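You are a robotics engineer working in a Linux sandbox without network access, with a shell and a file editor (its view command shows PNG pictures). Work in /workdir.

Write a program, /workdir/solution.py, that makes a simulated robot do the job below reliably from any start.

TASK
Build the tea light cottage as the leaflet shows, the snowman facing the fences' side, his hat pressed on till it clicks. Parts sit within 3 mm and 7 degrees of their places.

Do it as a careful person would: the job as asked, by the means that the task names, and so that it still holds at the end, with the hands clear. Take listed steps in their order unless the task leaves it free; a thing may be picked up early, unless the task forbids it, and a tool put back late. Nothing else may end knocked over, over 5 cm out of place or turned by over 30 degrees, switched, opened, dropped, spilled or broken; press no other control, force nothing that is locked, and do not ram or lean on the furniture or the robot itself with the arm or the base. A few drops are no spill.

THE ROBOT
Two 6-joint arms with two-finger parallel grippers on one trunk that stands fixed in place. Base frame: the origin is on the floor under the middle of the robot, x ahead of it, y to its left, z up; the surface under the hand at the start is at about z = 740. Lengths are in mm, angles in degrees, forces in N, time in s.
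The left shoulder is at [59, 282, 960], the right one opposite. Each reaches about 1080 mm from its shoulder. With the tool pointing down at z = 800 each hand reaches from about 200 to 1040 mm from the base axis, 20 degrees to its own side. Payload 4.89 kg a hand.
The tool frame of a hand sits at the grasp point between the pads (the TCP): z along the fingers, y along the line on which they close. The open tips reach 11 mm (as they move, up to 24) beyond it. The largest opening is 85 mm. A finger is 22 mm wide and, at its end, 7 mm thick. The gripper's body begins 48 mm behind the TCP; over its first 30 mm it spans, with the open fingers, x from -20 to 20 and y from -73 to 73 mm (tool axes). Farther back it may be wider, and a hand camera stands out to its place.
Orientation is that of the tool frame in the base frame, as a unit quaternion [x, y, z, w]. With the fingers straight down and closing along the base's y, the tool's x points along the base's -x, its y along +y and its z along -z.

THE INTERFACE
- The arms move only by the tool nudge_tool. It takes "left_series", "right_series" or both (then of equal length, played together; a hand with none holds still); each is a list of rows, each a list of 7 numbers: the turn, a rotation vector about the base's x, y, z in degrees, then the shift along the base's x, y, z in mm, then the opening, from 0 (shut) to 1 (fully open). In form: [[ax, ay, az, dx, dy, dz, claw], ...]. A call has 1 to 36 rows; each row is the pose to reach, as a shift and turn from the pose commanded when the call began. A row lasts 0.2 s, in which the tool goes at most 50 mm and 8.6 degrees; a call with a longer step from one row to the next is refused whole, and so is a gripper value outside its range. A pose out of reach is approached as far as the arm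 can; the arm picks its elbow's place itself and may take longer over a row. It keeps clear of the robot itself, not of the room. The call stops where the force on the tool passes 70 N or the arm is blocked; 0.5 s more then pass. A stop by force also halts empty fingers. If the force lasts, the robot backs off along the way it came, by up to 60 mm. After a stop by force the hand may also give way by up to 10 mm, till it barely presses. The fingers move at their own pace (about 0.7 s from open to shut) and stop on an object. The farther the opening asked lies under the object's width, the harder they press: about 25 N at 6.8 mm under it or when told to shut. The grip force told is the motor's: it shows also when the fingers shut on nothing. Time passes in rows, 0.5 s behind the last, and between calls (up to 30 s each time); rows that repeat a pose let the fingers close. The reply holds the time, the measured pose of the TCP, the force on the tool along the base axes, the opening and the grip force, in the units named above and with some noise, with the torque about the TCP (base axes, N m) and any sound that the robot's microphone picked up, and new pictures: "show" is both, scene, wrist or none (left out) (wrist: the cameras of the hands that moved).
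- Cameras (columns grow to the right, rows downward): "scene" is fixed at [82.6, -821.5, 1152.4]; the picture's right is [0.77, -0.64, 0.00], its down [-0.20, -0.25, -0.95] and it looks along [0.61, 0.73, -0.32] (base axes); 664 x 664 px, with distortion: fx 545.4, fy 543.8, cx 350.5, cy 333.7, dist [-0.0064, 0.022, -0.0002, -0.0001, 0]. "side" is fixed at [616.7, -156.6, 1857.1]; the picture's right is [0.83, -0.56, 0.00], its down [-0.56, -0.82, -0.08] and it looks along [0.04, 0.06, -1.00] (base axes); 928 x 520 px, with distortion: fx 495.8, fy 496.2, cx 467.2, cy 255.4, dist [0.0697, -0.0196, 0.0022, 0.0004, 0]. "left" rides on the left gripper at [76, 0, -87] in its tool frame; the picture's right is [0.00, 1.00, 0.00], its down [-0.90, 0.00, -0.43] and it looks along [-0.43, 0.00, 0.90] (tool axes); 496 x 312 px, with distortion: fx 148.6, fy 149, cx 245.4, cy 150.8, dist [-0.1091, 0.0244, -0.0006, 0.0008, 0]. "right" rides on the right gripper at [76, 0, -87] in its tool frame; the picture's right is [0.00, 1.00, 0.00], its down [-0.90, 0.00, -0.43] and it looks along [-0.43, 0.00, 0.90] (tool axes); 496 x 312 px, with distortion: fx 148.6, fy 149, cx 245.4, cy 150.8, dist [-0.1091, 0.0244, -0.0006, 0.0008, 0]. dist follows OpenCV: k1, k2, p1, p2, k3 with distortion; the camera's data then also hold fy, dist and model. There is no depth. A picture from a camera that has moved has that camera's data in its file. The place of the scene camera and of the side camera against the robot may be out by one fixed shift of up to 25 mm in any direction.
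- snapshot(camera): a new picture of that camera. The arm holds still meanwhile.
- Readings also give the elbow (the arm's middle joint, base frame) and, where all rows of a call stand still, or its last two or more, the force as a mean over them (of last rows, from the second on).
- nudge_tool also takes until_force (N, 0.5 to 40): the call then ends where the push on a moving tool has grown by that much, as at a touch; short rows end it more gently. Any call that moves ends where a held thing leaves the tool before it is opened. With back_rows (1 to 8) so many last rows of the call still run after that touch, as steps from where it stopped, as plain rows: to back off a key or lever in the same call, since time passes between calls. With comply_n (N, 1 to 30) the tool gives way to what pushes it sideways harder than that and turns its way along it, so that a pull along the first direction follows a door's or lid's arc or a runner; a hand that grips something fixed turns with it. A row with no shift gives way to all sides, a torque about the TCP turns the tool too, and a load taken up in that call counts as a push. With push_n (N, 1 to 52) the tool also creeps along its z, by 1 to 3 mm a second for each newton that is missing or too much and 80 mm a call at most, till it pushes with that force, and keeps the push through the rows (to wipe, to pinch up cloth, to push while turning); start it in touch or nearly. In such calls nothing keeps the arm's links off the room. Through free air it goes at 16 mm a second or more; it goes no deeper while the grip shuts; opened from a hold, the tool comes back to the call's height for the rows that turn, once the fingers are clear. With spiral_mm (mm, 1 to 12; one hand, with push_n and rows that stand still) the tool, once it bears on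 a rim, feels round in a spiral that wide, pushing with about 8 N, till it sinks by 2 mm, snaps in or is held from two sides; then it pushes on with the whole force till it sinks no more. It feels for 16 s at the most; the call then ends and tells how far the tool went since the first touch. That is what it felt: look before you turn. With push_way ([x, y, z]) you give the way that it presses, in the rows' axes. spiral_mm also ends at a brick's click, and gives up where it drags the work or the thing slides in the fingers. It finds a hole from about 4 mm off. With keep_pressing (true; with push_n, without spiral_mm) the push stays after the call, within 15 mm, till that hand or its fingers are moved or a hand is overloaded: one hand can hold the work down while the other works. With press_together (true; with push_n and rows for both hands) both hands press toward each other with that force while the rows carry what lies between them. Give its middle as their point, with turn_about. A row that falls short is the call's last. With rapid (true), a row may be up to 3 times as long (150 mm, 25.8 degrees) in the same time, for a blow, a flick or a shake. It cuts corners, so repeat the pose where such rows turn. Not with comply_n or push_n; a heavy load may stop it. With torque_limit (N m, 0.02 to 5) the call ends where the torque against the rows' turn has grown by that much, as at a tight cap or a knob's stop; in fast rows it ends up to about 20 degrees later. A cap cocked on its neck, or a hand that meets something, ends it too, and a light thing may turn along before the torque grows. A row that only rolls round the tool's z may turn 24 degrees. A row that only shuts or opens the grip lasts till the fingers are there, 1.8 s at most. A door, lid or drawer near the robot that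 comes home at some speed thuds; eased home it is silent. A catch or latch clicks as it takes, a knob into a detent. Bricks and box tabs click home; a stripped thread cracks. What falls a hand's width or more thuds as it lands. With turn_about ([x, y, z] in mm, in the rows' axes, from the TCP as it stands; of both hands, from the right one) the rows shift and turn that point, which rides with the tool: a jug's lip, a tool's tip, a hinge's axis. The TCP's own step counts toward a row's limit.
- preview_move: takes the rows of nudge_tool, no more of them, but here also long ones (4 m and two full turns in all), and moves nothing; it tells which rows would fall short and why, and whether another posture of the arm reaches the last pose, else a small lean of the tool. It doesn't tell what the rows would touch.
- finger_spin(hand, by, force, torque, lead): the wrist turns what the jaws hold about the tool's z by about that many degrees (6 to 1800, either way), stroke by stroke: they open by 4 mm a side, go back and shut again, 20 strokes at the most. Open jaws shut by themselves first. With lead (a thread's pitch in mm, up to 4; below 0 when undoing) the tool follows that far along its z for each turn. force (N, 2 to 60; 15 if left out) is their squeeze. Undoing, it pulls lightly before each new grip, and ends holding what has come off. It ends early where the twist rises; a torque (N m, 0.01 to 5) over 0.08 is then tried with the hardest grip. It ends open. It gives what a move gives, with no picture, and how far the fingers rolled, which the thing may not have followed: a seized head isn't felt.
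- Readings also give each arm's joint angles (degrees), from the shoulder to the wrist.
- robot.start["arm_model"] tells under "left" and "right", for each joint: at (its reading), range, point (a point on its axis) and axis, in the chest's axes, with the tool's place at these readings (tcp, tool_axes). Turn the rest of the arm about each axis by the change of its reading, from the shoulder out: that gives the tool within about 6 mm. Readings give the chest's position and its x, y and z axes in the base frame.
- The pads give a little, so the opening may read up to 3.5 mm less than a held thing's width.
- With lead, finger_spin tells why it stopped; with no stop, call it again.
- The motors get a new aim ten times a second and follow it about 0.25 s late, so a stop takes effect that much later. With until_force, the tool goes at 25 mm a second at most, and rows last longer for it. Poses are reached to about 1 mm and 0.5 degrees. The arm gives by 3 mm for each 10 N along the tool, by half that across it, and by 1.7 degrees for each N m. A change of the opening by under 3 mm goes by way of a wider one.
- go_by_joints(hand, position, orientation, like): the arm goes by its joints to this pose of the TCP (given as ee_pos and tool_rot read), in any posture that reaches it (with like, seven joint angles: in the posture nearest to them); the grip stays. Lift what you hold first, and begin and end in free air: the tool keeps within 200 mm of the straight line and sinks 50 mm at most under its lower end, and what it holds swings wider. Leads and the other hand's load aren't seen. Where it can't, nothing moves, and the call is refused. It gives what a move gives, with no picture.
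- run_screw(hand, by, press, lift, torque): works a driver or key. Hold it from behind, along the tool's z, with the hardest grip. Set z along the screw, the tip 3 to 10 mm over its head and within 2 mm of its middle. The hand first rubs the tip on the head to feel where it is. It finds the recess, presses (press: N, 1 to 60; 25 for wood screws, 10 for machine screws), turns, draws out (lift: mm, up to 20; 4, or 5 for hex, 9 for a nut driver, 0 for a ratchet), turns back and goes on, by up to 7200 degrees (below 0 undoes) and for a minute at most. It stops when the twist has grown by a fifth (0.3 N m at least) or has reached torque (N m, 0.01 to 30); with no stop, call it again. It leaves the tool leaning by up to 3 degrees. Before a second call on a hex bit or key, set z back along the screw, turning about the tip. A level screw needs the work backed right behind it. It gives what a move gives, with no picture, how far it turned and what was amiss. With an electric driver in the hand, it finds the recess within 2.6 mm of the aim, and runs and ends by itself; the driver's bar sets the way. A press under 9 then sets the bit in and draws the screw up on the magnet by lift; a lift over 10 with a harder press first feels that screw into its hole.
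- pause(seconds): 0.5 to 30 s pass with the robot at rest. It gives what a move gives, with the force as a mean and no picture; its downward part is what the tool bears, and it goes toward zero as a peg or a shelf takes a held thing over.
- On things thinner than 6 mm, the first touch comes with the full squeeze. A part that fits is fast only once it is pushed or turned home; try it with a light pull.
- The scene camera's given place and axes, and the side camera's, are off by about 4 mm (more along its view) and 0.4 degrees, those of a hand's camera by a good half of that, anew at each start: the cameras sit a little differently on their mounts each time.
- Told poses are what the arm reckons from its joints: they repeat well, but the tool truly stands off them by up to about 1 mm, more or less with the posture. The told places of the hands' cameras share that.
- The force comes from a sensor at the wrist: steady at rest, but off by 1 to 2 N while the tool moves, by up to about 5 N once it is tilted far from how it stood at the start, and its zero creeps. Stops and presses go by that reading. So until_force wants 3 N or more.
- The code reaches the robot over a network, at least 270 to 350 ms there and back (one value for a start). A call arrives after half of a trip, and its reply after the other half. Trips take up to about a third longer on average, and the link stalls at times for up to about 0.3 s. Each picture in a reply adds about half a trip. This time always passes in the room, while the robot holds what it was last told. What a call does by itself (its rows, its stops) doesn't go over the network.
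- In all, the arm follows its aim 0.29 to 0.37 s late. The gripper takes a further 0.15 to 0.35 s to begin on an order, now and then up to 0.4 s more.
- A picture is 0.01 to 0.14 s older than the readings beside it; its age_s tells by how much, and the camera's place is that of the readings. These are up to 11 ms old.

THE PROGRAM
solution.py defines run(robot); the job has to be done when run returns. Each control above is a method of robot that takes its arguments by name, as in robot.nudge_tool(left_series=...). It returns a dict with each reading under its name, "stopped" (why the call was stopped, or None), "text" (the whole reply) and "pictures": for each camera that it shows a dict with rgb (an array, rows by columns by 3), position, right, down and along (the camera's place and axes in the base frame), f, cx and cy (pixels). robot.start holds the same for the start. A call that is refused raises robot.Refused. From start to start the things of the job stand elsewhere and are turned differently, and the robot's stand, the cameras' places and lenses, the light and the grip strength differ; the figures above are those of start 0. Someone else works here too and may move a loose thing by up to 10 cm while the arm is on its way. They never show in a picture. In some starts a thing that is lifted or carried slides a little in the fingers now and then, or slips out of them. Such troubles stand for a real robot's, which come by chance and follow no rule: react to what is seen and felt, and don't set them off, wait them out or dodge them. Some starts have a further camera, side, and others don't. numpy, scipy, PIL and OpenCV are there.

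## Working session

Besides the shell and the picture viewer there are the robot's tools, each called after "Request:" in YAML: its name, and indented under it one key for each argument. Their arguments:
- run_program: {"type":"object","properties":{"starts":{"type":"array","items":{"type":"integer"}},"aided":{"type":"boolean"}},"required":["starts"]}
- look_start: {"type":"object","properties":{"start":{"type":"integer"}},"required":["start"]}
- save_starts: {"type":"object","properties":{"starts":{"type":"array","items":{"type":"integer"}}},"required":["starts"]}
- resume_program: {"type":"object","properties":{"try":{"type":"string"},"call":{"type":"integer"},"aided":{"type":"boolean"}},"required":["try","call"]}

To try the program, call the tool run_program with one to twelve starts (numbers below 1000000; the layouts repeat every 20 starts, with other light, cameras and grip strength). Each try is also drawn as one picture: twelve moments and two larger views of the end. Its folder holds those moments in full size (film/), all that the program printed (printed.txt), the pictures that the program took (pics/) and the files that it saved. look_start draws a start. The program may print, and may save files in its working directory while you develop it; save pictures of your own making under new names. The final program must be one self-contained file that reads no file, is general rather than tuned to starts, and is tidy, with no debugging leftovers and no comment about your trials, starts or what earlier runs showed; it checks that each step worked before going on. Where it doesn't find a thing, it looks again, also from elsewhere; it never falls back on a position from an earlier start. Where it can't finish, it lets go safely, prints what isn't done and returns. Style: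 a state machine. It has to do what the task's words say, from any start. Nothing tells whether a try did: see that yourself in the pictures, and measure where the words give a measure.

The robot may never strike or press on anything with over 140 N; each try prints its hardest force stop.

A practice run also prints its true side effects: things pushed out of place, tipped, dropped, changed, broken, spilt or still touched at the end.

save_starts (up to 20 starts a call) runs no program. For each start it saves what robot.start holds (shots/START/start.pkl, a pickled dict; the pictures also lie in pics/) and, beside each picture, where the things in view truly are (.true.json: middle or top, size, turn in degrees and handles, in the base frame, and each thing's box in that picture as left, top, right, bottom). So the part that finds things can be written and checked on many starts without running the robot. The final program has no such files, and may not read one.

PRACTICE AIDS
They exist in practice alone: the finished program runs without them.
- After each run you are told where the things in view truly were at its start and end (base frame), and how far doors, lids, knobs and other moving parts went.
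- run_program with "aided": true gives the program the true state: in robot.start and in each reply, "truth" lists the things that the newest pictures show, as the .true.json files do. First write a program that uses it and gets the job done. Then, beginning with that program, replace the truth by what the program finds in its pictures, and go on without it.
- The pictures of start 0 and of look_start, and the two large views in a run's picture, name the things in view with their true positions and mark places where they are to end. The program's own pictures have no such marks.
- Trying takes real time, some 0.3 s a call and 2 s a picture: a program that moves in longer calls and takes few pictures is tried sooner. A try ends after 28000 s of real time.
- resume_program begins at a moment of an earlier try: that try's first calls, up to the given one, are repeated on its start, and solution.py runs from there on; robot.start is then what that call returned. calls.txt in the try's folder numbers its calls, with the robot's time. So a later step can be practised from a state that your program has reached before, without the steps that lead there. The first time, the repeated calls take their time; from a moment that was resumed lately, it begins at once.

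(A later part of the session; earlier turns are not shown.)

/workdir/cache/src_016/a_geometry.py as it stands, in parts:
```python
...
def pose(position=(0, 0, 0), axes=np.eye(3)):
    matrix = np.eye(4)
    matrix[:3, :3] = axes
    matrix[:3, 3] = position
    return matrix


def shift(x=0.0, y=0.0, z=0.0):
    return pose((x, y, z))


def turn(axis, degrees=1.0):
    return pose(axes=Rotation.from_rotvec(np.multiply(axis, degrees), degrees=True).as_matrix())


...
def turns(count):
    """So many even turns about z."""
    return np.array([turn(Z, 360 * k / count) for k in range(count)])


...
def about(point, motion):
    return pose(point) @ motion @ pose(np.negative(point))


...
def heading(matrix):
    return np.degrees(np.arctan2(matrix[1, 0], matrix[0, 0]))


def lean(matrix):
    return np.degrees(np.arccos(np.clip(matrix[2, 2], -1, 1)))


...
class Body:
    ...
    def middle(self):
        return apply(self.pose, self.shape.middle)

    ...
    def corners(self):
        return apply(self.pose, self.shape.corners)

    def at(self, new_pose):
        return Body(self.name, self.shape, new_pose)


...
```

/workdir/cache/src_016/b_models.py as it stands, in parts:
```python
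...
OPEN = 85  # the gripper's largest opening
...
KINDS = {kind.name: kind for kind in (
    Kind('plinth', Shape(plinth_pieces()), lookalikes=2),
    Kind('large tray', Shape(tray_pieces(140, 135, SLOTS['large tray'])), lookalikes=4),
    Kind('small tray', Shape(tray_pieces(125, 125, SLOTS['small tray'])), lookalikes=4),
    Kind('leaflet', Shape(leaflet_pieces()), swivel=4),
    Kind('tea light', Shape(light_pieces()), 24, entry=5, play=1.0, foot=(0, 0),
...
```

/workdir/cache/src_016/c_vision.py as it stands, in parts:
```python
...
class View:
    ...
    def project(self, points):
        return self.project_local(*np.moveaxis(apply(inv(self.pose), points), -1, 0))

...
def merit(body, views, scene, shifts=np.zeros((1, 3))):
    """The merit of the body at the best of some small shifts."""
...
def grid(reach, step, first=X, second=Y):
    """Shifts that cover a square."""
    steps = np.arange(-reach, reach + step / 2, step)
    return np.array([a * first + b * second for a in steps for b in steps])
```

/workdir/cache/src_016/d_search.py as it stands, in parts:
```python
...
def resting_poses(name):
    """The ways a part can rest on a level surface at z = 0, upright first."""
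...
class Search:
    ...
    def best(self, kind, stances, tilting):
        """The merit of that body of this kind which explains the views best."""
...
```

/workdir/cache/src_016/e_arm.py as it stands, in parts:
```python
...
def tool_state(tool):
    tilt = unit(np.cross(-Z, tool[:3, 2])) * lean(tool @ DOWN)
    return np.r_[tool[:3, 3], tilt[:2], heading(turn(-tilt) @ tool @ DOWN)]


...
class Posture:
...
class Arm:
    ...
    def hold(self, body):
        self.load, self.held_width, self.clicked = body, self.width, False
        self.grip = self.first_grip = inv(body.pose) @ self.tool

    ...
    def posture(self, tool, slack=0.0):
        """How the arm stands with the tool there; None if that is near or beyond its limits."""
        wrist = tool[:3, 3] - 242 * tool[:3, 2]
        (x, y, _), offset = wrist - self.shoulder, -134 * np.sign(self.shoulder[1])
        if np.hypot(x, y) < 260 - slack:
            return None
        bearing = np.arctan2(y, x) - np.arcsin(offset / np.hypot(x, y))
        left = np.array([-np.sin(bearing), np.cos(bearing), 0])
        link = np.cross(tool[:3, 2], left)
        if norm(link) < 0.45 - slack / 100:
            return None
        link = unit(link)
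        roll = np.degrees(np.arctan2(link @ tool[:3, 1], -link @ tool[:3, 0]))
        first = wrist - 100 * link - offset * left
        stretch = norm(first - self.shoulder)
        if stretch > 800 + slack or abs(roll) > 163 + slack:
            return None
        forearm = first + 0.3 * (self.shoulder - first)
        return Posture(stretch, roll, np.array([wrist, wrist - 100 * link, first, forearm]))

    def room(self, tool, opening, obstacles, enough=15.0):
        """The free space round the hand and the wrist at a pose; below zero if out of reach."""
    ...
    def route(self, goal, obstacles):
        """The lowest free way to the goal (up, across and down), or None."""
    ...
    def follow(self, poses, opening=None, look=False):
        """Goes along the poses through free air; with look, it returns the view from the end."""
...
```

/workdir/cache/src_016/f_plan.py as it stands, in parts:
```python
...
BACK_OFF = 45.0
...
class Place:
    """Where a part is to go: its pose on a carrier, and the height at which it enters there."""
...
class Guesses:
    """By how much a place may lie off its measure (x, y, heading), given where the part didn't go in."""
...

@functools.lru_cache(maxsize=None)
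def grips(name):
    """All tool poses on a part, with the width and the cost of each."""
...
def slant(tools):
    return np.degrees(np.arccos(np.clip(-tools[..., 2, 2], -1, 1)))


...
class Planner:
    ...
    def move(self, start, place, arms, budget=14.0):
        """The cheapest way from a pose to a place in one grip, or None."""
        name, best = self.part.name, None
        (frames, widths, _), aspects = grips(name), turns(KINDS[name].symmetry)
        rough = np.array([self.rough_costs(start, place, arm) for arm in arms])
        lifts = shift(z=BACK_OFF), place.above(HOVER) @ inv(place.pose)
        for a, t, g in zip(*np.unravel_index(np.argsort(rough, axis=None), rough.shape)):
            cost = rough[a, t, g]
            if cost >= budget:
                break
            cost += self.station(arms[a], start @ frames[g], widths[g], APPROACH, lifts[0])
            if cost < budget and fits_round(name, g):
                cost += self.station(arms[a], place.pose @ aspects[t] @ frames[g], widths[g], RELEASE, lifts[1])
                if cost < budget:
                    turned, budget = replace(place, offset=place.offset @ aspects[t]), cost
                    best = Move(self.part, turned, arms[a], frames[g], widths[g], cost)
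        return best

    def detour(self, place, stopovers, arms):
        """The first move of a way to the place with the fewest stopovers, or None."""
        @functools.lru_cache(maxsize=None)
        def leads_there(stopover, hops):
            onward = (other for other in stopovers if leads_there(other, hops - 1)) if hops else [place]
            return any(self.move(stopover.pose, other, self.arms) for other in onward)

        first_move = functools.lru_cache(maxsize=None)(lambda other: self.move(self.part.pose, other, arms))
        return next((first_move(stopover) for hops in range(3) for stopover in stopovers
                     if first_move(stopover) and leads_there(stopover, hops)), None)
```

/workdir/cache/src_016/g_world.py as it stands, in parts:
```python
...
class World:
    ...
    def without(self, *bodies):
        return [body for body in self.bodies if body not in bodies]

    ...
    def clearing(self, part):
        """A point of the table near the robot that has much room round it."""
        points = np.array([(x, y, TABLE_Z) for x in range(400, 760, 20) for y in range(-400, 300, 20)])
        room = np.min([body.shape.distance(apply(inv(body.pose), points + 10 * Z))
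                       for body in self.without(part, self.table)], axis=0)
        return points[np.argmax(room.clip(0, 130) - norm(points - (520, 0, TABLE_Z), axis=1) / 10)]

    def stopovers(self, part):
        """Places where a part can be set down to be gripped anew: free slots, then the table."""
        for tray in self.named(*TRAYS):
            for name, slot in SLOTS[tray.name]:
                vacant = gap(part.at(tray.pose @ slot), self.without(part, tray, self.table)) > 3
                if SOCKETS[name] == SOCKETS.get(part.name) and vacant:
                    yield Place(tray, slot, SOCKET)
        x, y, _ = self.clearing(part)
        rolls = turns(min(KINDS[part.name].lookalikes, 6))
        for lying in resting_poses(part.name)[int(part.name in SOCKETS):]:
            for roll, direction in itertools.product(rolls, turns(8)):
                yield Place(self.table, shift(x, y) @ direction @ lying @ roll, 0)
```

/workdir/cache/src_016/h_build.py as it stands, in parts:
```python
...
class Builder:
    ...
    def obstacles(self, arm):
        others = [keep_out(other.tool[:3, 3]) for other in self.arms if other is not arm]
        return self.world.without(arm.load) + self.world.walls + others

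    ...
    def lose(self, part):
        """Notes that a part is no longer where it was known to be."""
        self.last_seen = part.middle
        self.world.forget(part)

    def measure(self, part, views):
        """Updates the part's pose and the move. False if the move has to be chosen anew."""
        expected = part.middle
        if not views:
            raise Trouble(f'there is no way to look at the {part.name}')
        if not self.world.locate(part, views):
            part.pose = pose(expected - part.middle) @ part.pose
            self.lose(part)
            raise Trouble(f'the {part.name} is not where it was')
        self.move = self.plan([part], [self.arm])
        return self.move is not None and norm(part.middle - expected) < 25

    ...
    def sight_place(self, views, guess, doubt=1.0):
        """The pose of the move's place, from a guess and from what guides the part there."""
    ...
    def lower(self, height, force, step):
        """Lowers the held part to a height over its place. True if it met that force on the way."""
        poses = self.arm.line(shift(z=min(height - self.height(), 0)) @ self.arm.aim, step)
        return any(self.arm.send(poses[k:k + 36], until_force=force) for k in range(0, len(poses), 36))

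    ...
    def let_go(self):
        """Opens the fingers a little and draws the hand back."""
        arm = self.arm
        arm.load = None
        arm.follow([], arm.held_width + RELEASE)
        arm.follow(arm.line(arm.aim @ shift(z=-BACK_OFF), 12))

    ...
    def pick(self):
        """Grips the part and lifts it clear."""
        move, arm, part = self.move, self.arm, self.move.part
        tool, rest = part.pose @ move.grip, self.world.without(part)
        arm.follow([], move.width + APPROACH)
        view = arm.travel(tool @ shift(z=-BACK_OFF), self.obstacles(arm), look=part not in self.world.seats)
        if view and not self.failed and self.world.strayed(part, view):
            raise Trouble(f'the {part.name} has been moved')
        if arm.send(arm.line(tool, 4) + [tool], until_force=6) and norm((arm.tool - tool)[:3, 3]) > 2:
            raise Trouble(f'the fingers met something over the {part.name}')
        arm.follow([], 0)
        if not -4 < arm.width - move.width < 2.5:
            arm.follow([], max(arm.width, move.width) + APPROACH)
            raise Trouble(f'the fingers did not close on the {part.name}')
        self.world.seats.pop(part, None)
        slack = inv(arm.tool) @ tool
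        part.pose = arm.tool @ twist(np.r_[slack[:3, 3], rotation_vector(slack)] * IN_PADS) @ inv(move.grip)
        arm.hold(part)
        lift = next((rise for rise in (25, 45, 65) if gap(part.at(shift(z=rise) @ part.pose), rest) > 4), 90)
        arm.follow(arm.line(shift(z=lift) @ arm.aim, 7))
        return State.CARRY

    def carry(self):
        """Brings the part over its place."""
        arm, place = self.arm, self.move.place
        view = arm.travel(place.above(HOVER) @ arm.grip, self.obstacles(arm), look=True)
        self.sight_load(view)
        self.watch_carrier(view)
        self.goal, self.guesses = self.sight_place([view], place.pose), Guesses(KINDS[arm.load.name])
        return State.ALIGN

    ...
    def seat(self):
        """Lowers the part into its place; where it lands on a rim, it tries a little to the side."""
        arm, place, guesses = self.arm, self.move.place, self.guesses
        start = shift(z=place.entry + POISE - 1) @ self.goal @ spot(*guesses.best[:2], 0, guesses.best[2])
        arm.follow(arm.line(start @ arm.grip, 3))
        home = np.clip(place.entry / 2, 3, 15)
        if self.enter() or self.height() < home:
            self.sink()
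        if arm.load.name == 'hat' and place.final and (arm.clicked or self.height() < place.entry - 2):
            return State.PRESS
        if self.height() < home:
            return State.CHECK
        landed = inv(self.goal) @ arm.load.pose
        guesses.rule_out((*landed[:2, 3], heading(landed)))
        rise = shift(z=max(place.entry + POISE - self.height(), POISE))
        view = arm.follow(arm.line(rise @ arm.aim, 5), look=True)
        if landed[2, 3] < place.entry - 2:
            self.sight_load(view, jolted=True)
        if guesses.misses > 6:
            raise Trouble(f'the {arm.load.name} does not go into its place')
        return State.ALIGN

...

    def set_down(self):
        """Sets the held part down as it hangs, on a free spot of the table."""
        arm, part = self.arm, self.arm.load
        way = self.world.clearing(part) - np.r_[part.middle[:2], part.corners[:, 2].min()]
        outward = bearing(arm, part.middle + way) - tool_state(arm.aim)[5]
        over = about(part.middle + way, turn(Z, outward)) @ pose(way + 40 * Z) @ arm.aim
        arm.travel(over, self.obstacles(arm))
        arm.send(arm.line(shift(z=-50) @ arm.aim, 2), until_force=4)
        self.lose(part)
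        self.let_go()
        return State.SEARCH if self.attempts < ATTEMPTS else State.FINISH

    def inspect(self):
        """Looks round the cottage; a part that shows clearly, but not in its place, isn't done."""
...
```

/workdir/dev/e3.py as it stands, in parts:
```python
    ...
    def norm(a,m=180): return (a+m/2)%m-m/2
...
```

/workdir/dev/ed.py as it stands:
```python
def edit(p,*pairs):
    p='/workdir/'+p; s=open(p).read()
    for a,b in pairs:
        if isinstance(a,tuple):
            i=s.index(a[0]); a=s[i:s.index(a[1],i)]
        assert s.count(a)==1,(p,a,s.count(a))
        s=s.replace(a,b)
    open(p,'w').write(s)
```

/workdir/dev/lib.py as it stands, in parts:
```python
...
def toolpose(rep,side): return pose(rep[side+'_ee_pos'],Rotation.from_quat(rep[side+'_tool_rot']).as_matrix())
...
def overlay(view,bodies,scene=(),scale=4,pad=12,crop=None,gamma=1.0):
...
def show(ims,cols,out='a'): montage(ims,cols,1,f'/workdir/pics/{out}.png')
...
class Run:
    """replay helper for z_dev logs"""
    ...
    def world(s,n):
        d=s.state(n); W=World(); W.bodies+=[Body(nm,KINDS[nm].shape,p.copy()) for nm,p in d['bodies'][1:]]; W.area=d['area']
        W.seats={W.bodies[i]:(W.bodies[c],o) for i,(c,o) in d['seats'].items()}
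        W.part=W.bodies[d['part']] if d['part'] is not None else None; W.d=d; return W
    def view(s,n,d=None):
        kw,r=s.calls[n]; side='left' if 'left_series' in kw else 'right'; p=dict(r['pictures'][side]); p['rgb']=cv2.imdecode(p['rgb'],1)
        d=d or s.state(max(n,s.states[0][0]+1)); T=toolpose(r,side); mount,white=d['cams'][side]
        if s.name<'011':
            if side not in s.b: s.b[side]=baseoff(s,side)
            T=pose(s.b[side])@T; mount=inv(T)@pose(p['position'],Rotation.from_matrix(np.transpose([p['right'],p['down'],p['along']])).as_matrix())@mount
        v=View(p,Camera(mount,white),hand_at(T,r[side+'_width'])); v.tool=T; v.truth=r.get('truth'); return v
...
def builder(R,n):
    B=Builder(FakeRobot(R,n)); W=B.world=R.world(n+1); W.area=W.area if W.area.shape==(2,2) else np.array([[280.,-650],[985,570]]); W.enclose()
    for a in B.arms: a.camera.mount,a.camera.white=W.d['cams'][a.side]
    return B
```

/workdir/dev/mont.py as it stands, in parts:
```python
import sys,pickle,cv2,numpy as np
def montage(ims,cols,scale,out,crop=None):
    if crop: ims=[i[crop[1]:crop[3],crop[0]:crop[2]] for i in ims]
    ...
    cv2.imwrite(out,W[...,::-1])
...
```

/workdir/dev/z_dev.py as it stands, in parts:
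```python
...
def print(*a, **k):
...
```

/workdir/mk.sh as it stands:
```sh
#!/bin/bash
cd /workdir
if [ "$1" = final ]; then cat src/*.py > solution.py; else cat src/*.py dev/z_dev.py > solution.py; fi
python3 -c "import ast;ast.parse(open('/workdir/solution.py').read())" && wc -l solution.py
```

View /workdir/pics/a.png

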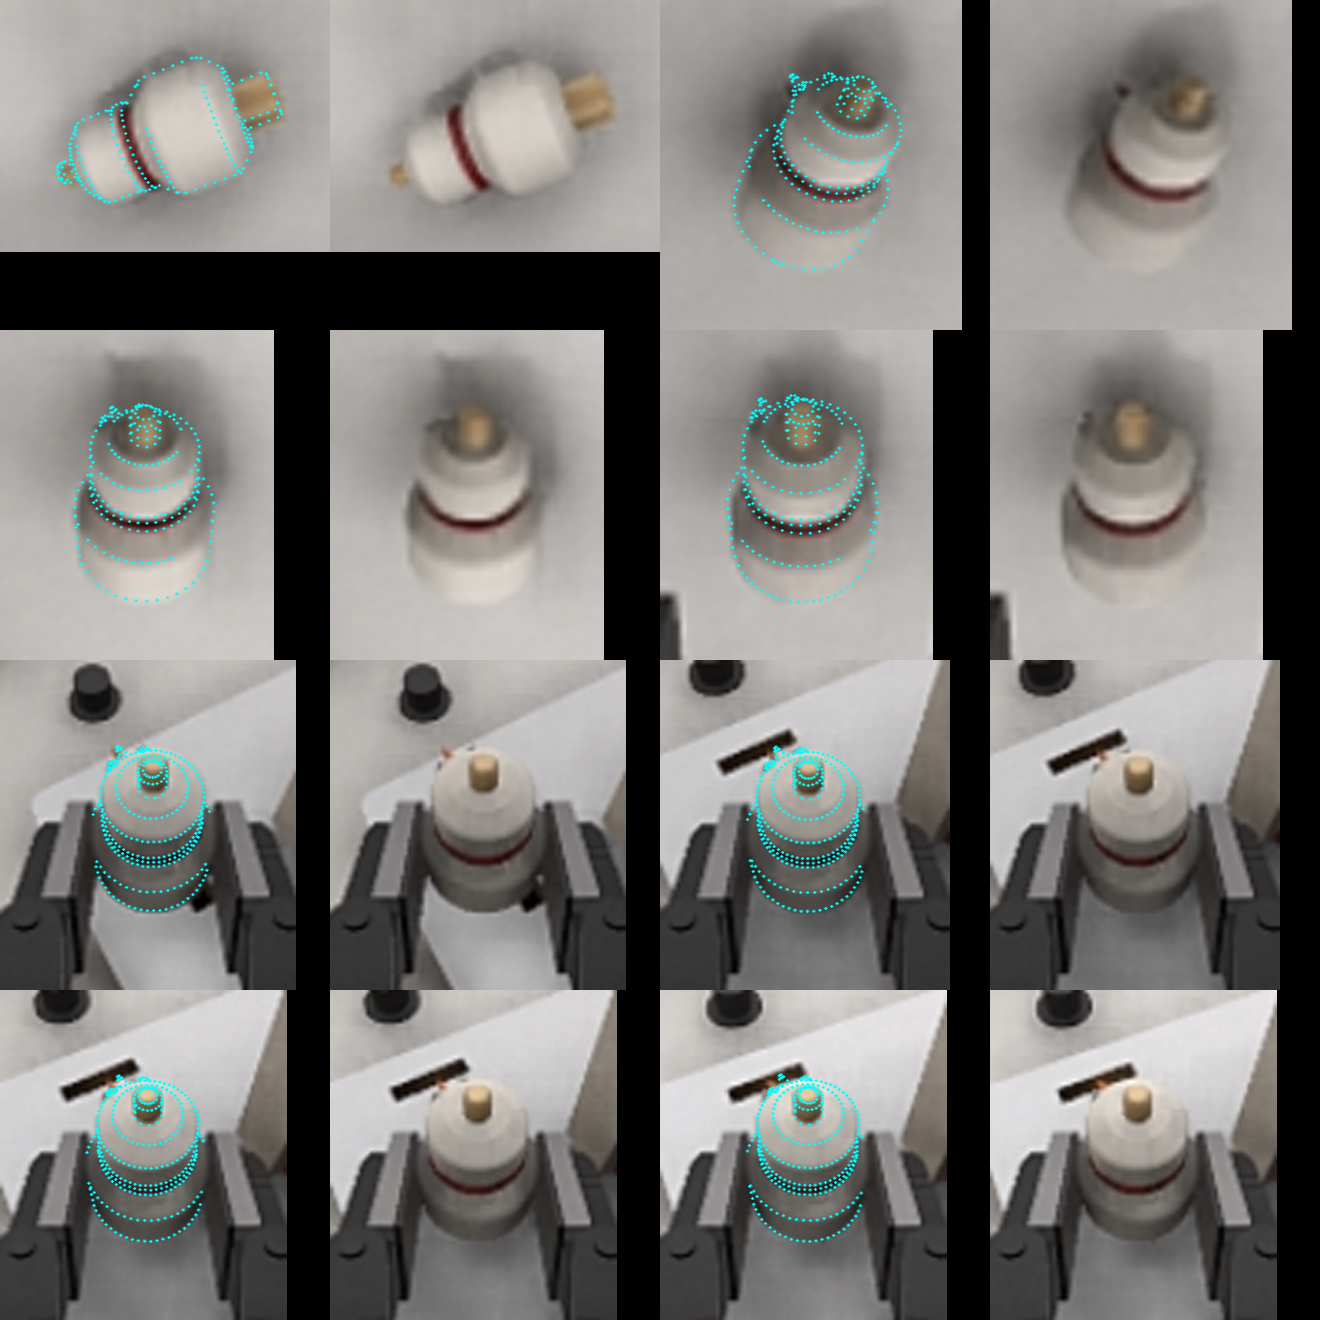

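```bash
cd /workdir/dev && export OMP_NUM_THREADS=1 OPENBLAS_NUM_THREADS=1 && cat > t62.py <<'E'
from lib import *
import os
ims=[]
for name in sorted(os.listdir('/workdir/runs')):
    if name[:3] not in ('014','015','016') or not os.path.exists(f'/workdir/runs/{name}/log.pkl'): continue
    R=Run(name); grip=None; first=False
    for n,k,d in R.states:
        if k=='pick' and d['part'] is not None and d['bodies'][d['part']][0]=='snowman': grip=d['grip']; first=True; lying=lean(d['bodies'][d['part']][1])>45
        if k=='align' and first and d['bodies'][d['part']][0]=='snowman' and R.calls[n][1]['pictures']:
            first=False
            W=R.world(n+1); v=R.view(n); p=W.part; base=v.tool@inv(grip); rest=W.without(p)
            out=[]
            for r in range(-24,25,3):
                t=p.at(base@turn(Z,r)); out.append(merit(t,[v],rest,grid(1,0.5,v.pose[:3,0],v.pose[:3,1])).gain)
            out=np.array(out); r=-24+3*out.argmax()
            ah=np.degrees(np.arctan2(grip[1,1],grip[0,1]))
            seats=[(m,dd) for m,kk,dd in R.states if kk=='seat' and m>n and dd['part']==d['part']]
            print(name,n,'lying' if lying else 'up',f'axis {ah:.0f} w{R.calls[n][1][d["side"]+"_width"]} slant {slant(v.tool):.0f} roll {r} logged {heading(inv(base)@p.pose):.1f} tries {len(seats)}',(out-out.max()).round(1))
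            px=v.project(p.corners); lo=np.maximum(px.min(0)-8,0).astype(int); hi=np.minimum(px.max(0)+8,v.size).astype(int)
            ims.append(overlay(v,[p.at(base)],rest,scale=260,crop=(*lo,*hi)))
show(ims,6)
E
python3 t62.py; cat > t63.py <<'E'
from lib import *
R=Run('016_start30')
for n in (316,328,337):
    kw,r=R.calls[n]; side='left' if 'left_series' in kw else 'right'; T=toolpose(r,side); B=builder(R,n); a=[a for a in B.arms if a.side==side][0]
    p=a.posture(T,50); print(n,side,tool_state(T),p.joints,np.hypot(*(p.joints[0]-a.shoulder)[:2]),r[side+'_joint angles'],r[side+'_elbow'], r['left_elbow'],r['right_elbow'],r['right_joint angles'])
E
python3 t63.py
```

```text
014_start10 187 lying axis -165 w22.5 slant 60 roll 0 logged 0.9 tries 3 [-6.4 -5.9 -4.8 -4.2 -3.5 -2.3 -1.1 -0.4  0.  -3.5 -5.3 -7.3 -8.  -9.9 -8.4 -8.6 -8.2]
014_start13 188 up axis -150 w31.6 slant 15 roll 0 logged -0.5 tries 1 [-11.9 -11.9 -11.8 -11.6  -9.9  -7.   -3.3  -0.    0.   -3.6  -9.2 -14.1 -17.8 -18.7 -19.4 -18.5 -18.6]
014_start15 269 up axis -150 w31.6 slant 16 roll -3 logged -0.4 tries 1 [-14.4 -14.7 -15.4 -14.8 -13.   -9.5  -4.2   0.   -0.8  -5.9 -13.4 -19.8 -24.  -25.5 -27.1 -26.5 -27. ]
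014_start16 186 up axis 135 w31.6 slant 15 roll 0 logged -0.9 tries 1 [-14.5 -15.  -14.8 -12.9  -9.8  -7.2  -3.4  -1.    0.   -0.9  -2.4  -3.4  -4.1  -5.5  -5.8  -5.7  -5.1]
014_start9 196 lying axis -30 w31.7 slant 60 roll 3 logged -0.2 tries 10 [-12.2 -12.2 -11.9 -11.3 -10.4  -8.9  -7.3  -2.9  -0.5   0.   -1.5  -4.   -6.6  -8.7  -9.7 -10.4 -10.6]
014_start9 219 up axis -135 w31.4 slant 14 roll 0 logged 1.4 tries 9 [-11.1 -10.5 -10.5 -10.2  -8.5  -6.8  -4.7  -1.7   0.   -1.4  -4.6  -9.8 -14.7 -17.9 -19.3 -21.1 -21.1]
015_start11 209 up axis 135 w31.5 slant 15 roll 0 logged -1.4 tries 1 [-10.4 -10.2  -9.3  -8.3  -6.6  -4.4  -2.2  -0.5   0.   -0.2  -1.5  -3.1  -4.4  -5.1  -5.4  -5.1  -4.8]
015_start14 235 up axis -135 w31.5 slant 15 roll 0 logged 1.3 tries 1 [ -7.   -6.8  -6.6  -6.5  -6.   -4.5  -3.   -1.2   0.   -1.   -3.4  -7.4 -11.  -14.  -15.7 -17.2 -18.2]
015_start17 197 up axis -150 w31.5 slant 15 roll -3 logged -0.4 tries 1 [-14.4 -14.  -14.1 -13.  -12.   -8.5  -4.4   0.   -0.4  -4.8 -11.8 -18.  -22.3 -22.8 -23.3 -22.6 -23.1]
015_start18 187 up axis -150 w31.5 slant 15 roll -3 logged -0.1 tries 1 [-13.3 -13.6 -13.9 -13.1 -12.2  -9.2  -3.7   0.   -0.2  -5.  -12.7 -18.  -20.8 -22.7 -22.3 -22.  -22.5]
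015_start19 192 up axis 135 w31.7 slant 15 roll 0 logged -1.0 tries 1 [-13.3 -13.4 -11.7 -11.2  -8.9  -6.4  -3.4  -1.7   0.   -1.1  -2.5  -3.2  -5.   -6.1  -6.9  -7.   -6. ]
015_start3 186 up axis -150 w31.5 slant 14 roll 0 logged 1.1 tries 1 [ -9.7  -9.8 -10.6 -10.3 -10.8  -9.2  -5.9  -1.8   0.   -1.9  -5.9 -10.8 -14.8 -15.5 -16.4 -16.5 -16. ]
016_start19 207 up axis 135 w31.7 slant 15 roll -3 logged -1.1 tries 3 [-13.2 -13.3 -13.1 -10.8  -8.8  -5.3  -2.1   0.   -0.1  -0.2  -4.3  -4.   -6.1  -7.6  -7.7  -7.4  -6.5]
016_start20 239 lying axis -15 w31.9 slant 24 roll 9 logged 0.0 tries 19 [-1.7 -1.6 -1.8 -1.8 -1.4 -0.7 -0.6 -0.5 -0.7 -0.5 -0.4  0.  -0.2 -0.4 -0.9 -0.9 -0.9]
016_start20 263 lying axis 150 w31.6 slant 59 roll -18 logged -3.1 tries 18 [-2.4 -0.5  0.  -1.4 -2.  -2.4 -2.1 -1.9 -1.8 -1.7 -2.1 -3.3 -4.2 -3.4 -4.  -4.2 -4.3]
016_start3 197 up axis -150 w31.5 slant 14 roll 0 logged 1.3 tries 2 [-11.2 -11.8 -11.8 -11.4 -11.9  -8.6  -5.6  -1.7   0.   -2.1  -7.5 -13.  -16.9 -18.  -18.  -18.3 -18.7]
016_start30 353 lying axis -165 w22.4 slant 60 roll -12 logged 2.2 tries 18 [ -6.7  -5.9  -3.8  -1.4   0.   -1.   -4.6  -7.7 -10.9 -11.8 -14.4 -14.5 -16.5 -15.8 -14.6 -13.4 -11. ]
016_start32 194 up axis -135 w31.2 slant 15 roll -9 logged -2.6 tries 1 [ -3.   -3.   -2.5  -2.   -1.8   0.   -0.1  -2.8  -3.3  -5.3  -7.5 -10.4 -12.  -14.8 -13.6 -14.  -13.6]
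016_start33 194 up axis -150 w31.6 slant 15 roll -3 logged 0.2 tries 1 [ -7.4  -7.7  -8.2  -8.5  -7.7  -6.   -3.    0.   -0.6  -3.7  -8.4 -12.5 -15.  -15.5 -15.  -15.2 -15.1]
316 left [ 328.2  -160.9   820.3     0.77  -49.7  -132.29] [[ 143.65 -163.76  976.82]
 [ 110.07  -77.58  938.79]
 [ 234.92  -28.93  938.79]
 [ 182.44  105.72  945.12]] 589.6231506137335 [68.7, 41.8, 0.0, 107.8, 172.0, 135.5, -73.1] [156.0, 154.0, 1277.0] [156.0, 154.0, 1277.0] [-162.2, -333.0, 1311.9] [-19.8, -34.2, 0.0, 122.5, 87.7, 90.3, -20.2]
328 right [ 331.7  -212.    848.3    -3.37  -30.13    6.18] [[ 210.29 -198.44 1057.2 ]
 [ 129.62 -237.48 1012.85]
 [ 188.   -358.1  1012.85]
 [ 149.57 -376.7   996.97]] 267.86637733472077 [25.8, 2.4, 0.0, 159.1, 187.8, 105.5, 15.9] [73.0, -406.0, 1384.9] [-162.9, 331.0, 1310.0] [73.0, -406.0, 1384.9] [25.8, 2.4, 0.0, 159.1, 187.8, 105.5, 15.9]
337 right [ 345.6  -216.2   848.3    -2.88  -31.16    6.07] [[ 220.43 -204.64 1055.09]
 [ 139.45 -239.69 1008.03]
 [ 192.68 -362.67 1008.03]
 [ 152.88 -379.9   993.59]] 268.6243892949656 [23.4, 4.4, 0.0, 159.0, 191.4, 104.4, 13.7] [87.1, -401.0, 1384.0] [-163.0, 331.2, 1310.0] [87.1, -401.0, 1384.0] [23.4, 4.4, 0.0, 159.0, 191.4, 104.4, 13.7]
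```

View /workdir/pics/a.png

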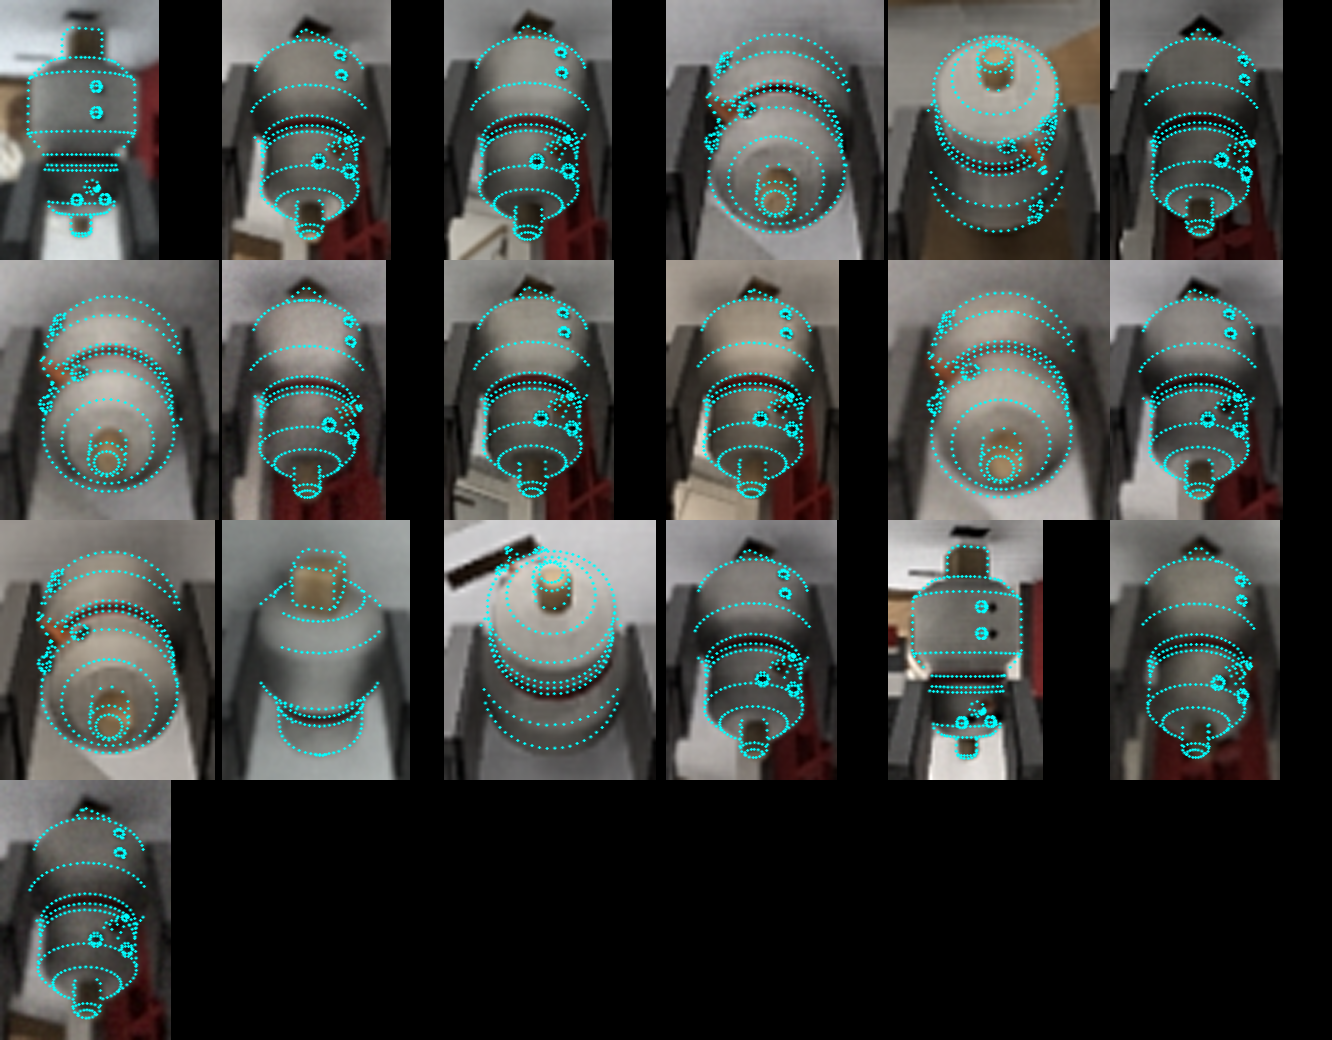

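```bash
cd /workdir/dev && export OMP_NUM_THREADS=1 OPENBLAS_NUM_THREADS=1 && cat > t64.py <<'E'
from lib import *
import os
out=[]
for name in sorted(os.listdir('/workdir/runs')):
    if name[:3] not in ('015','016') or not os.path.exists(f'/workdir/runs/{name}/log.pkl'): continue
    R=Run(name); B=builder(R,R.states[0][0]); best=[]
    for n,(kw,r) in R.calls.items():
        side='left' if 'left_series' in kw else 'right'; a=[a for a in B.arms if a.side==side][0]; T=toolpose(r,side); p=a.posture(T,100)
        if p is None: continue
        s=abs(a.shoulder); j=p.joints[:3]; d=norm(j-j.clip(s*(1,-1,1),s),axis=1).min()
        best.append((round(d),n,side[0],'OUT' if 'out of reach' in r['text'] else ''))
    print(name,sorted(best)[:5],[b for b in best if b[3]])
E
python3 t64.py; cd ..; python3 dev/brief.py 014_start9 | cut -c1-700 | grep -A3 snowman; cat dev/t60.py
```

```text
015_start11 [(199, 197, 'r', ''), (200, 196, 'r', ''), (200, 198, 'r', ''), (202, 204, 'r', ''), (202, 205, 'r', '')] []
015_start14 [(236, 285, 'r', ''), (262, 289, 'r', ''), (262, 290, 'r', ''), (268, 291, 'r', ''), (274, 288, 'r', '')] []
015_start17 [(234, 36, 'r', ''), (258, 40, 'r', ''), (258, 41, 'r', ''), (265, 42, 'r', ''), (272, 39, 'r', '')] []
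015_start18 [(269, 30, 'r', ''), (269, 31, 'r', ''), (275, 32, 'r', ''), (282, 23, 'r', ''), (282, 24, 'r', '')] []
015_start19 [(329, 200, 'r', ''), (343, 88, 'l', ''), (360, 181, 'r', ''), (361, 183, 'r', ''), (362, 180, 'r', '')] []
015_start3 [(328, 192, 'r', ''), (358, 185, 'r', ''), (362, 189, 'r', ''), (362, 190, 'r', ''), (363, 188, 'r', '')] []
016_start19 [(189, 288, 'r', ''), (216, 284, 'r', ''), (224, 292, 'r', ''), (224, 293, 'r', ''), (230, 294, 'r', '')] []
016_start20 [(263, 231, 'r', ''), (264, 244, 'r', ''), (265, 241, 'r', ''), (265, 242, 'r', ''), (265, 243, 'r', '')] []
016_start3 [(238, 241, 'r', ''), (275, 216, 'r', ''), (275, 217, 'r', ''), (304, 240, 'r', ''), (305, 234, 'r', '')] []
016_start30 [(54, 316, 'l', 'OUT'), (54, 317, 'l', 'OUT'), (55, 318, 'l', ''), (55, 319, 'l', 'OUT'), (87, 328, 'r', 'OUT')] [(54, 316, 'l', 'OUT'), (54, 317, 'l', 'OUT'), (55, 319, 'l', 'OUT'), (87, 328, 'r', 'OUT'), (92, 330, 'r', 'OUT'), (93, 337, 'r', 'OUT')]
016_start32 [(236, 184, 'r', ''), (242, 188, 'r', ''), (242, 189, 'r', ''), (244, 181, 'r', ''), (244, 182, 'r', '')] []
016_start33 [(205, 26, 'r', ''), (230, 31, 'r', ''), (231, 30, 'r', ''), (236, 204, 'r', ''), (238, 32, 'r', '')] []
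c181  9 snowman left 2.6
    c184 recover->CHOOSE 0s Step 10: the snowman lies otherwise than it seemed.
c184  9 snowman right 7.5 final False  l103 s44 w32 L[-0.6 0.2 0.6] L[-0.4 0.2 0.6] (1,0.5,-0.7|6) P d1.0 a2.0 sh0.86
c204  9 snowman right 2.5  s15 w32 L[-0.1 0.2 -0.3] L[-0.1 0.1 -0.3] (0,0,-0.7|6) P d0.6 a1.8 sh0.66
c225  10 hat right 1.6  w18 L[-0.1 0 -0.4] L[0 0 -0.2] <snap> (-0.3,0.3,-0.5|6) P d0.9 a0.9 sh0.69
c242  11 roof right 1.4  l7 s7 w14 L[-0.3 0.1 0.7] L[-0.2 0.1 0.6] (-0.5,-0.3,0.9|6) P d1.3 a0.4 sh0.92
c260  12 chimney right 1.0  w24 L[0 0.1 -0.6] L[0 0.1 -0.6] (0.1,0.9,1.8|6) P d0.5 a0.8 sh0.78
"""planning over random stances"""
from t59 import *
from collections import Counter
def anytake(B,part):
    frames,widths,costs=grips(part.name); takes=part.pose@frames
    for arm in B.arms:
        obst=B.world.without(part)+B.world.walls+[arm.parked_partner]
        for g in np.flatnonzero(slant(takes)<=62):
            t=takes[g]
            if arm.posture(t) and Planner(part,obst,[],[]).station_cost(arm,t,widths[g],APPROACH,shift(z=BACK_OFF))<np.inf and fits_round(part.name,g): return True
    return False
def trial(R,step,k,rng):
    n=[n for n,s,d in R.states if s=='choose' and len(d['built'])==step][0]
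    B=builder(R,n); W=B.world; B.built=[None]*step; name=STEPS[step][0]
    built=[W.bodies[i] for i in W.d['built']]
    part=[b for b in W.named(name) if b not in built][0]; W.seats.pop(part,None); rest=W.without(part,W.table)+W.walls
    for a in B.arms: a.aim=a.parking
    while True:
        x,y=rng.uniform(W.area[0]+40,np.minimum(W.area[1]-40,(960,520))); st=resting_poses(name)[k]@turns(KINDS[name].lookalikes)[rng.integers(KINDS[name].lookalikes)]
        part.pose=shift(x,y,TABLE_Z+W.ground((x,y))+.1)@turn(Z,rng.uniform(0,360))@st
        if gap(part,rest)>-0.1 and gap(part,[b for b in rest if b.name not in CARRIERS])>2: break
    start=part.pose; t=time.time()
    if not anytake(B,part): return 'N',start,0
    for m in range(1,6):
        mv=B.plan([part],B.arms)
        if not mv: return f'x{m}',start,time.time()-t
        if mv.place.final: return str(m),start,time.time()-t
        part.pose=mv.place.pose
    return 'loop',start,time.time()-t
if __name__=='__main__':
    RS=[Run(n) for n in('015_start11','015_start17','015_start18','014_start15')]
    for R in RS:
        for kw,r in R.calls.values(): r['pictures']=None
    rng=np.random.default_rng(int(sys.argv[1])); N=int(sys.argv[2])
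    for step in map(int,sys.argv[3:]):
        name=STEPS[step][0]
        for k,st in enumerate(resting_poses(name)):
            res=[trial(RS[i%4],step,k,rng) for i in range(N)]
            print(f'{name:12} l{lean(st):3.0f}',dict(sorted(Counter(r[0] for r in res).items())),f'max {max(r[2] for r in res):.0f}s',[(r[0],*r[1][:3,3].astype(int).tolist()) for r in res if not r[0].isdigit()][:5],flush=True)
```

```bash
cd /workdir/dev && export OMP_NUM_THREADS=1 OPENBLAS_NUM_THREADS=1 && cat > p1.py <<'E'
from ed import edit
edit('src/e_arm.py',
("""        if stretch > 800 + slack or abs(roll) > 163 + slack:
            return None
        forearm = first + 0.3 * (self.shoulder - first)
        return Posture(stretch, roll, np.array([wrist, wrist - 100 * link, first, forearm]))
""","""        joints = np.array([wrist, wrist - 100 * link, first, first + 0.3 * (self.shoulder - first)])
        chest = joints[:3].clip(np.abs(self.shoulder) * (1, -1, 1), np.abs(self.shoulder))
        cramped = norm(joints[:3] - chest, axis=1).min() < 175 - 2 * slack
        if cramped or stretch > 800 + slack or abs(roll) > 163 + slack:
            return None
        return Posture(stretch, roll, joints)
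"""))
edit('src/f_plan.py',
("""        name, best = self.part.name, None
""","""        name, best = self.part.name, None
        if KINDS[name].faced and place.entry and lean(start) > 45:
            return None  # gripped lying, a round part rolls too far for its square peg to be aimed
"""),
(("    def detour(self","""        @functools.lru_cache(maxsize=None)
        def leads_there"""),'''    def detour(self, place, stopovers, arms):
        """The best first move of a way to the place with the fewest stopovers, or None."""
'''),
(("        first_move = functools","if first_move(stopover) and leads_there(stopover, hops)), None)"),"""        firsts = [(self.move(self.part.pose, stopover, arms), stopover) for stopover in stopovers]
        firsts = sorted((pair for pair in firsts if pair[0]), key=lambda pair: pair[0].cost - pair[1].entry)
        return next((move for hops in range(3) for move, stopover in firsts
                     """),
("if first_move(stopover) and leads_there(stopover, hops)), None)","if leads_there(stopover, hops)), None)"))
edit('src/g_world.py',
(("        rolls = turns(min(","                yield Place(self.table, shift(x, y) @"),"""        rolls = turns(min(KINDS[part.name].lookalikes, 6))
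        for rest in resting_poses(part.name)[int(KINDS[part.name].slotted):]:
            for roll, direction in itertools.product(rolls if lean(rest) > 45 else rolls[:1], turns(8)):
"""),
("shift(x, y) @ direction @ lying @ roll","shift(x, y) @ direction @ rest @ roll"))
E
python3 p1.py && time python3 t60.py 1 12 9
```

```text
snowman      l  0 {'1': 12} max 1s []
snowman      l 90 {'2': 10, '3': 2} max 19s []
snowman      l103 {'2': 3, '3': 8, 'N': 1} max 24s [('N', 566, -286, 778)]
real	4m33.955s
user	4m22.877s
sys	0m0.228s
```

```bash
cd /workdir/dev && export OMP_NUM_THREADS=1 OPENBLAS_NUM_THREADS=1 && cat > p2.py <<'E'
from ed import edit
edit('src/h_build.py',
(("    def set_down(self):","        self.lose(part)\n        self.let_go()"),'''    def set_down(self):
        """Sets the held part down as it hangs: on a free spot of the table, if there is a way there."""
        arm, part, point = self.arm, self.arm.load, self.world.clearing(self.arm.load)
        way = point - np.r_[part.middle[:2], part.corners[:, 2].min()]
        self.goal = pose(way) @ part.pose
        tools = [about(point, swing) @ pose(way) @ arm.aim for swing in turns(12)]
        tools = [tool for tool in tools if arm.posture(tool) and arm.posture(tool @ shift(z=-BACK_OFF))]
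        tools.sort(key=lambda tool: -arm.room(tool, OPEN, self.world.without(part, self.world.table), 40))
        routes = (arm.route(shift(z=40) @ tool, self.obstacles(arm)) for tool in tools)
        with contextlib.suppress(Trouble):
            arm.follow(next(filter(None, routes), []))
        self.lower(-12, 4, 3)
'''),
("""        self.goal, self.guesses = self.sight_place([view], place.pose), Guesses(KINDS[arm.load.name])
""","""        self.goal = self.sight_place([view], place.pose)
"""),
("""        arm.hold(part)
""","""        arm.hold(part)
        self.guesses = Guesses(KINDS[part.name])
"""),
("if guesses.misses > 6:","if guesses.misses % 7 == 0:"))
E
python3 p2.py && cat > t65.py <<'E'
from lib import *
for name in ('016_start30','016_start20'):
    R=Run(name); n=[n for n,k,d in R.states if k=='recover'][-1]; B=builder(R,n); d=B.world.d
    arm=B.arm=[a for a in B.arms if a.side==d['side']][0]; part=B.world.part; arm.load=part; arm.grip=d['grip']; arm.held_width=arm.width
    point=B.world.clearing(part); way = point - np.r_[part.middle[:2], part.corners[:, 2].min()]
    tools = [about(point, swing) @ pose(way) @ arm.aim for swing in turns(12)]
    for t in tools:
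        print(name,tool_state(t),bool(arm.posture(t)),bool(arm.posture(t@shift(z=-45))),arm.room(t,OPEN,B.world.without(part,B.world.table),40),arm.route(shift(z=40)@t,B.obstacles(arm)) is not None)
E
python3 t65.py
```

```text
016_start30 [393.9  157.37 801.64 -56.87 -18.02 -72.66] False False -100.0 False
016_start30 [386.03 152.   801.64 -40.24 -44.04 -42.66] False False -100.0 False
016_start30 [381.9  143.4  801.64 -12.83 -58.26 -12.66] False False -100.0 False
016_start30 [382.63 133.9  801.64  18.02 -56.87  17.34] False False -100.0 False
016_start30 [388.   126.03 801.64  44.04 -40.24  47.34] False False -100.0 False
016_start30 [396.6  121.9  801.64  58.26 -12.83  77.34] True True 40 True
016_start30 [406.1  122.63 801.64  56.87  18.02 107.34] True True 8.280536273036645 True
016_start30 [413.97 128.   801.64  40.24  44.04 137.34] False False -6.072035420623244 True
016_start30 [418.1  136.6  801.64  12.83  58.26 167.34] False False -100.0 False
016_start30 [ 417.37  146.1   801.64  -18.02   56.87 -162.66] False False -3.010571419072555 True
016_start30 [ 412.    153.97  801.64  -44.04   40.24 -132.66] True True -2.9678789520570916 True
016_start30 [ 403.4   158.1   801.64  -58.26   12.83 -102.66] True True 18.78968766866505 True
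016_start20 [ 426.97 -161.62  776.65  -59.79   20.18   71.67] True True 4.5905418623621586 True
016_start20 [ 416.85 -160.6   776.65  -61.87  -12.41  101.67] True True 27.92266393909312 True
016_start20 [ 407.57 -164.77  776.65  -47.37  -41.69  131.67] False False -100.0 False
016_start20 [ 401.62 -173.03  776.65  -20.18  -59.79  161.67] False False 40 False
016_start20 [ 400.6  -183.15  776.65   12.41  -61.87 -168.33] False False -100.0 False
016_start20 [ 404.77 -192.43  776.65   41.69  -47.37 -138.33] False False -100.0 False
016_start20 [ 413.03 -198.38  776.65   59.79  -20.18 -108.33] False False 40 False
016_start20 [ 423.15 -199.4   776.65   61.87   12.41  -78.33] False False -100.0 False
016_start20 [ 432.43 -195.23  776.65   47.37   41.69  -48.33] False False -100.0 False
016_start20 [ 438.38 -186.97  776.65   20.18   59.79  -18.33] False False -100.0 False
016_start20 [ 439.4  -176.85  776.65  -12.41   61.87   11.67] True True 27.4596112127698 True
016_start20 [ 435.23 -167.57  776.65  -41.69   47.37   41.67] True True -43.05577983657746 False
```

```bash
cd /workdir && ./mk.sh && cp -r src cache/src_017
```

```text
2109 solution.py
```

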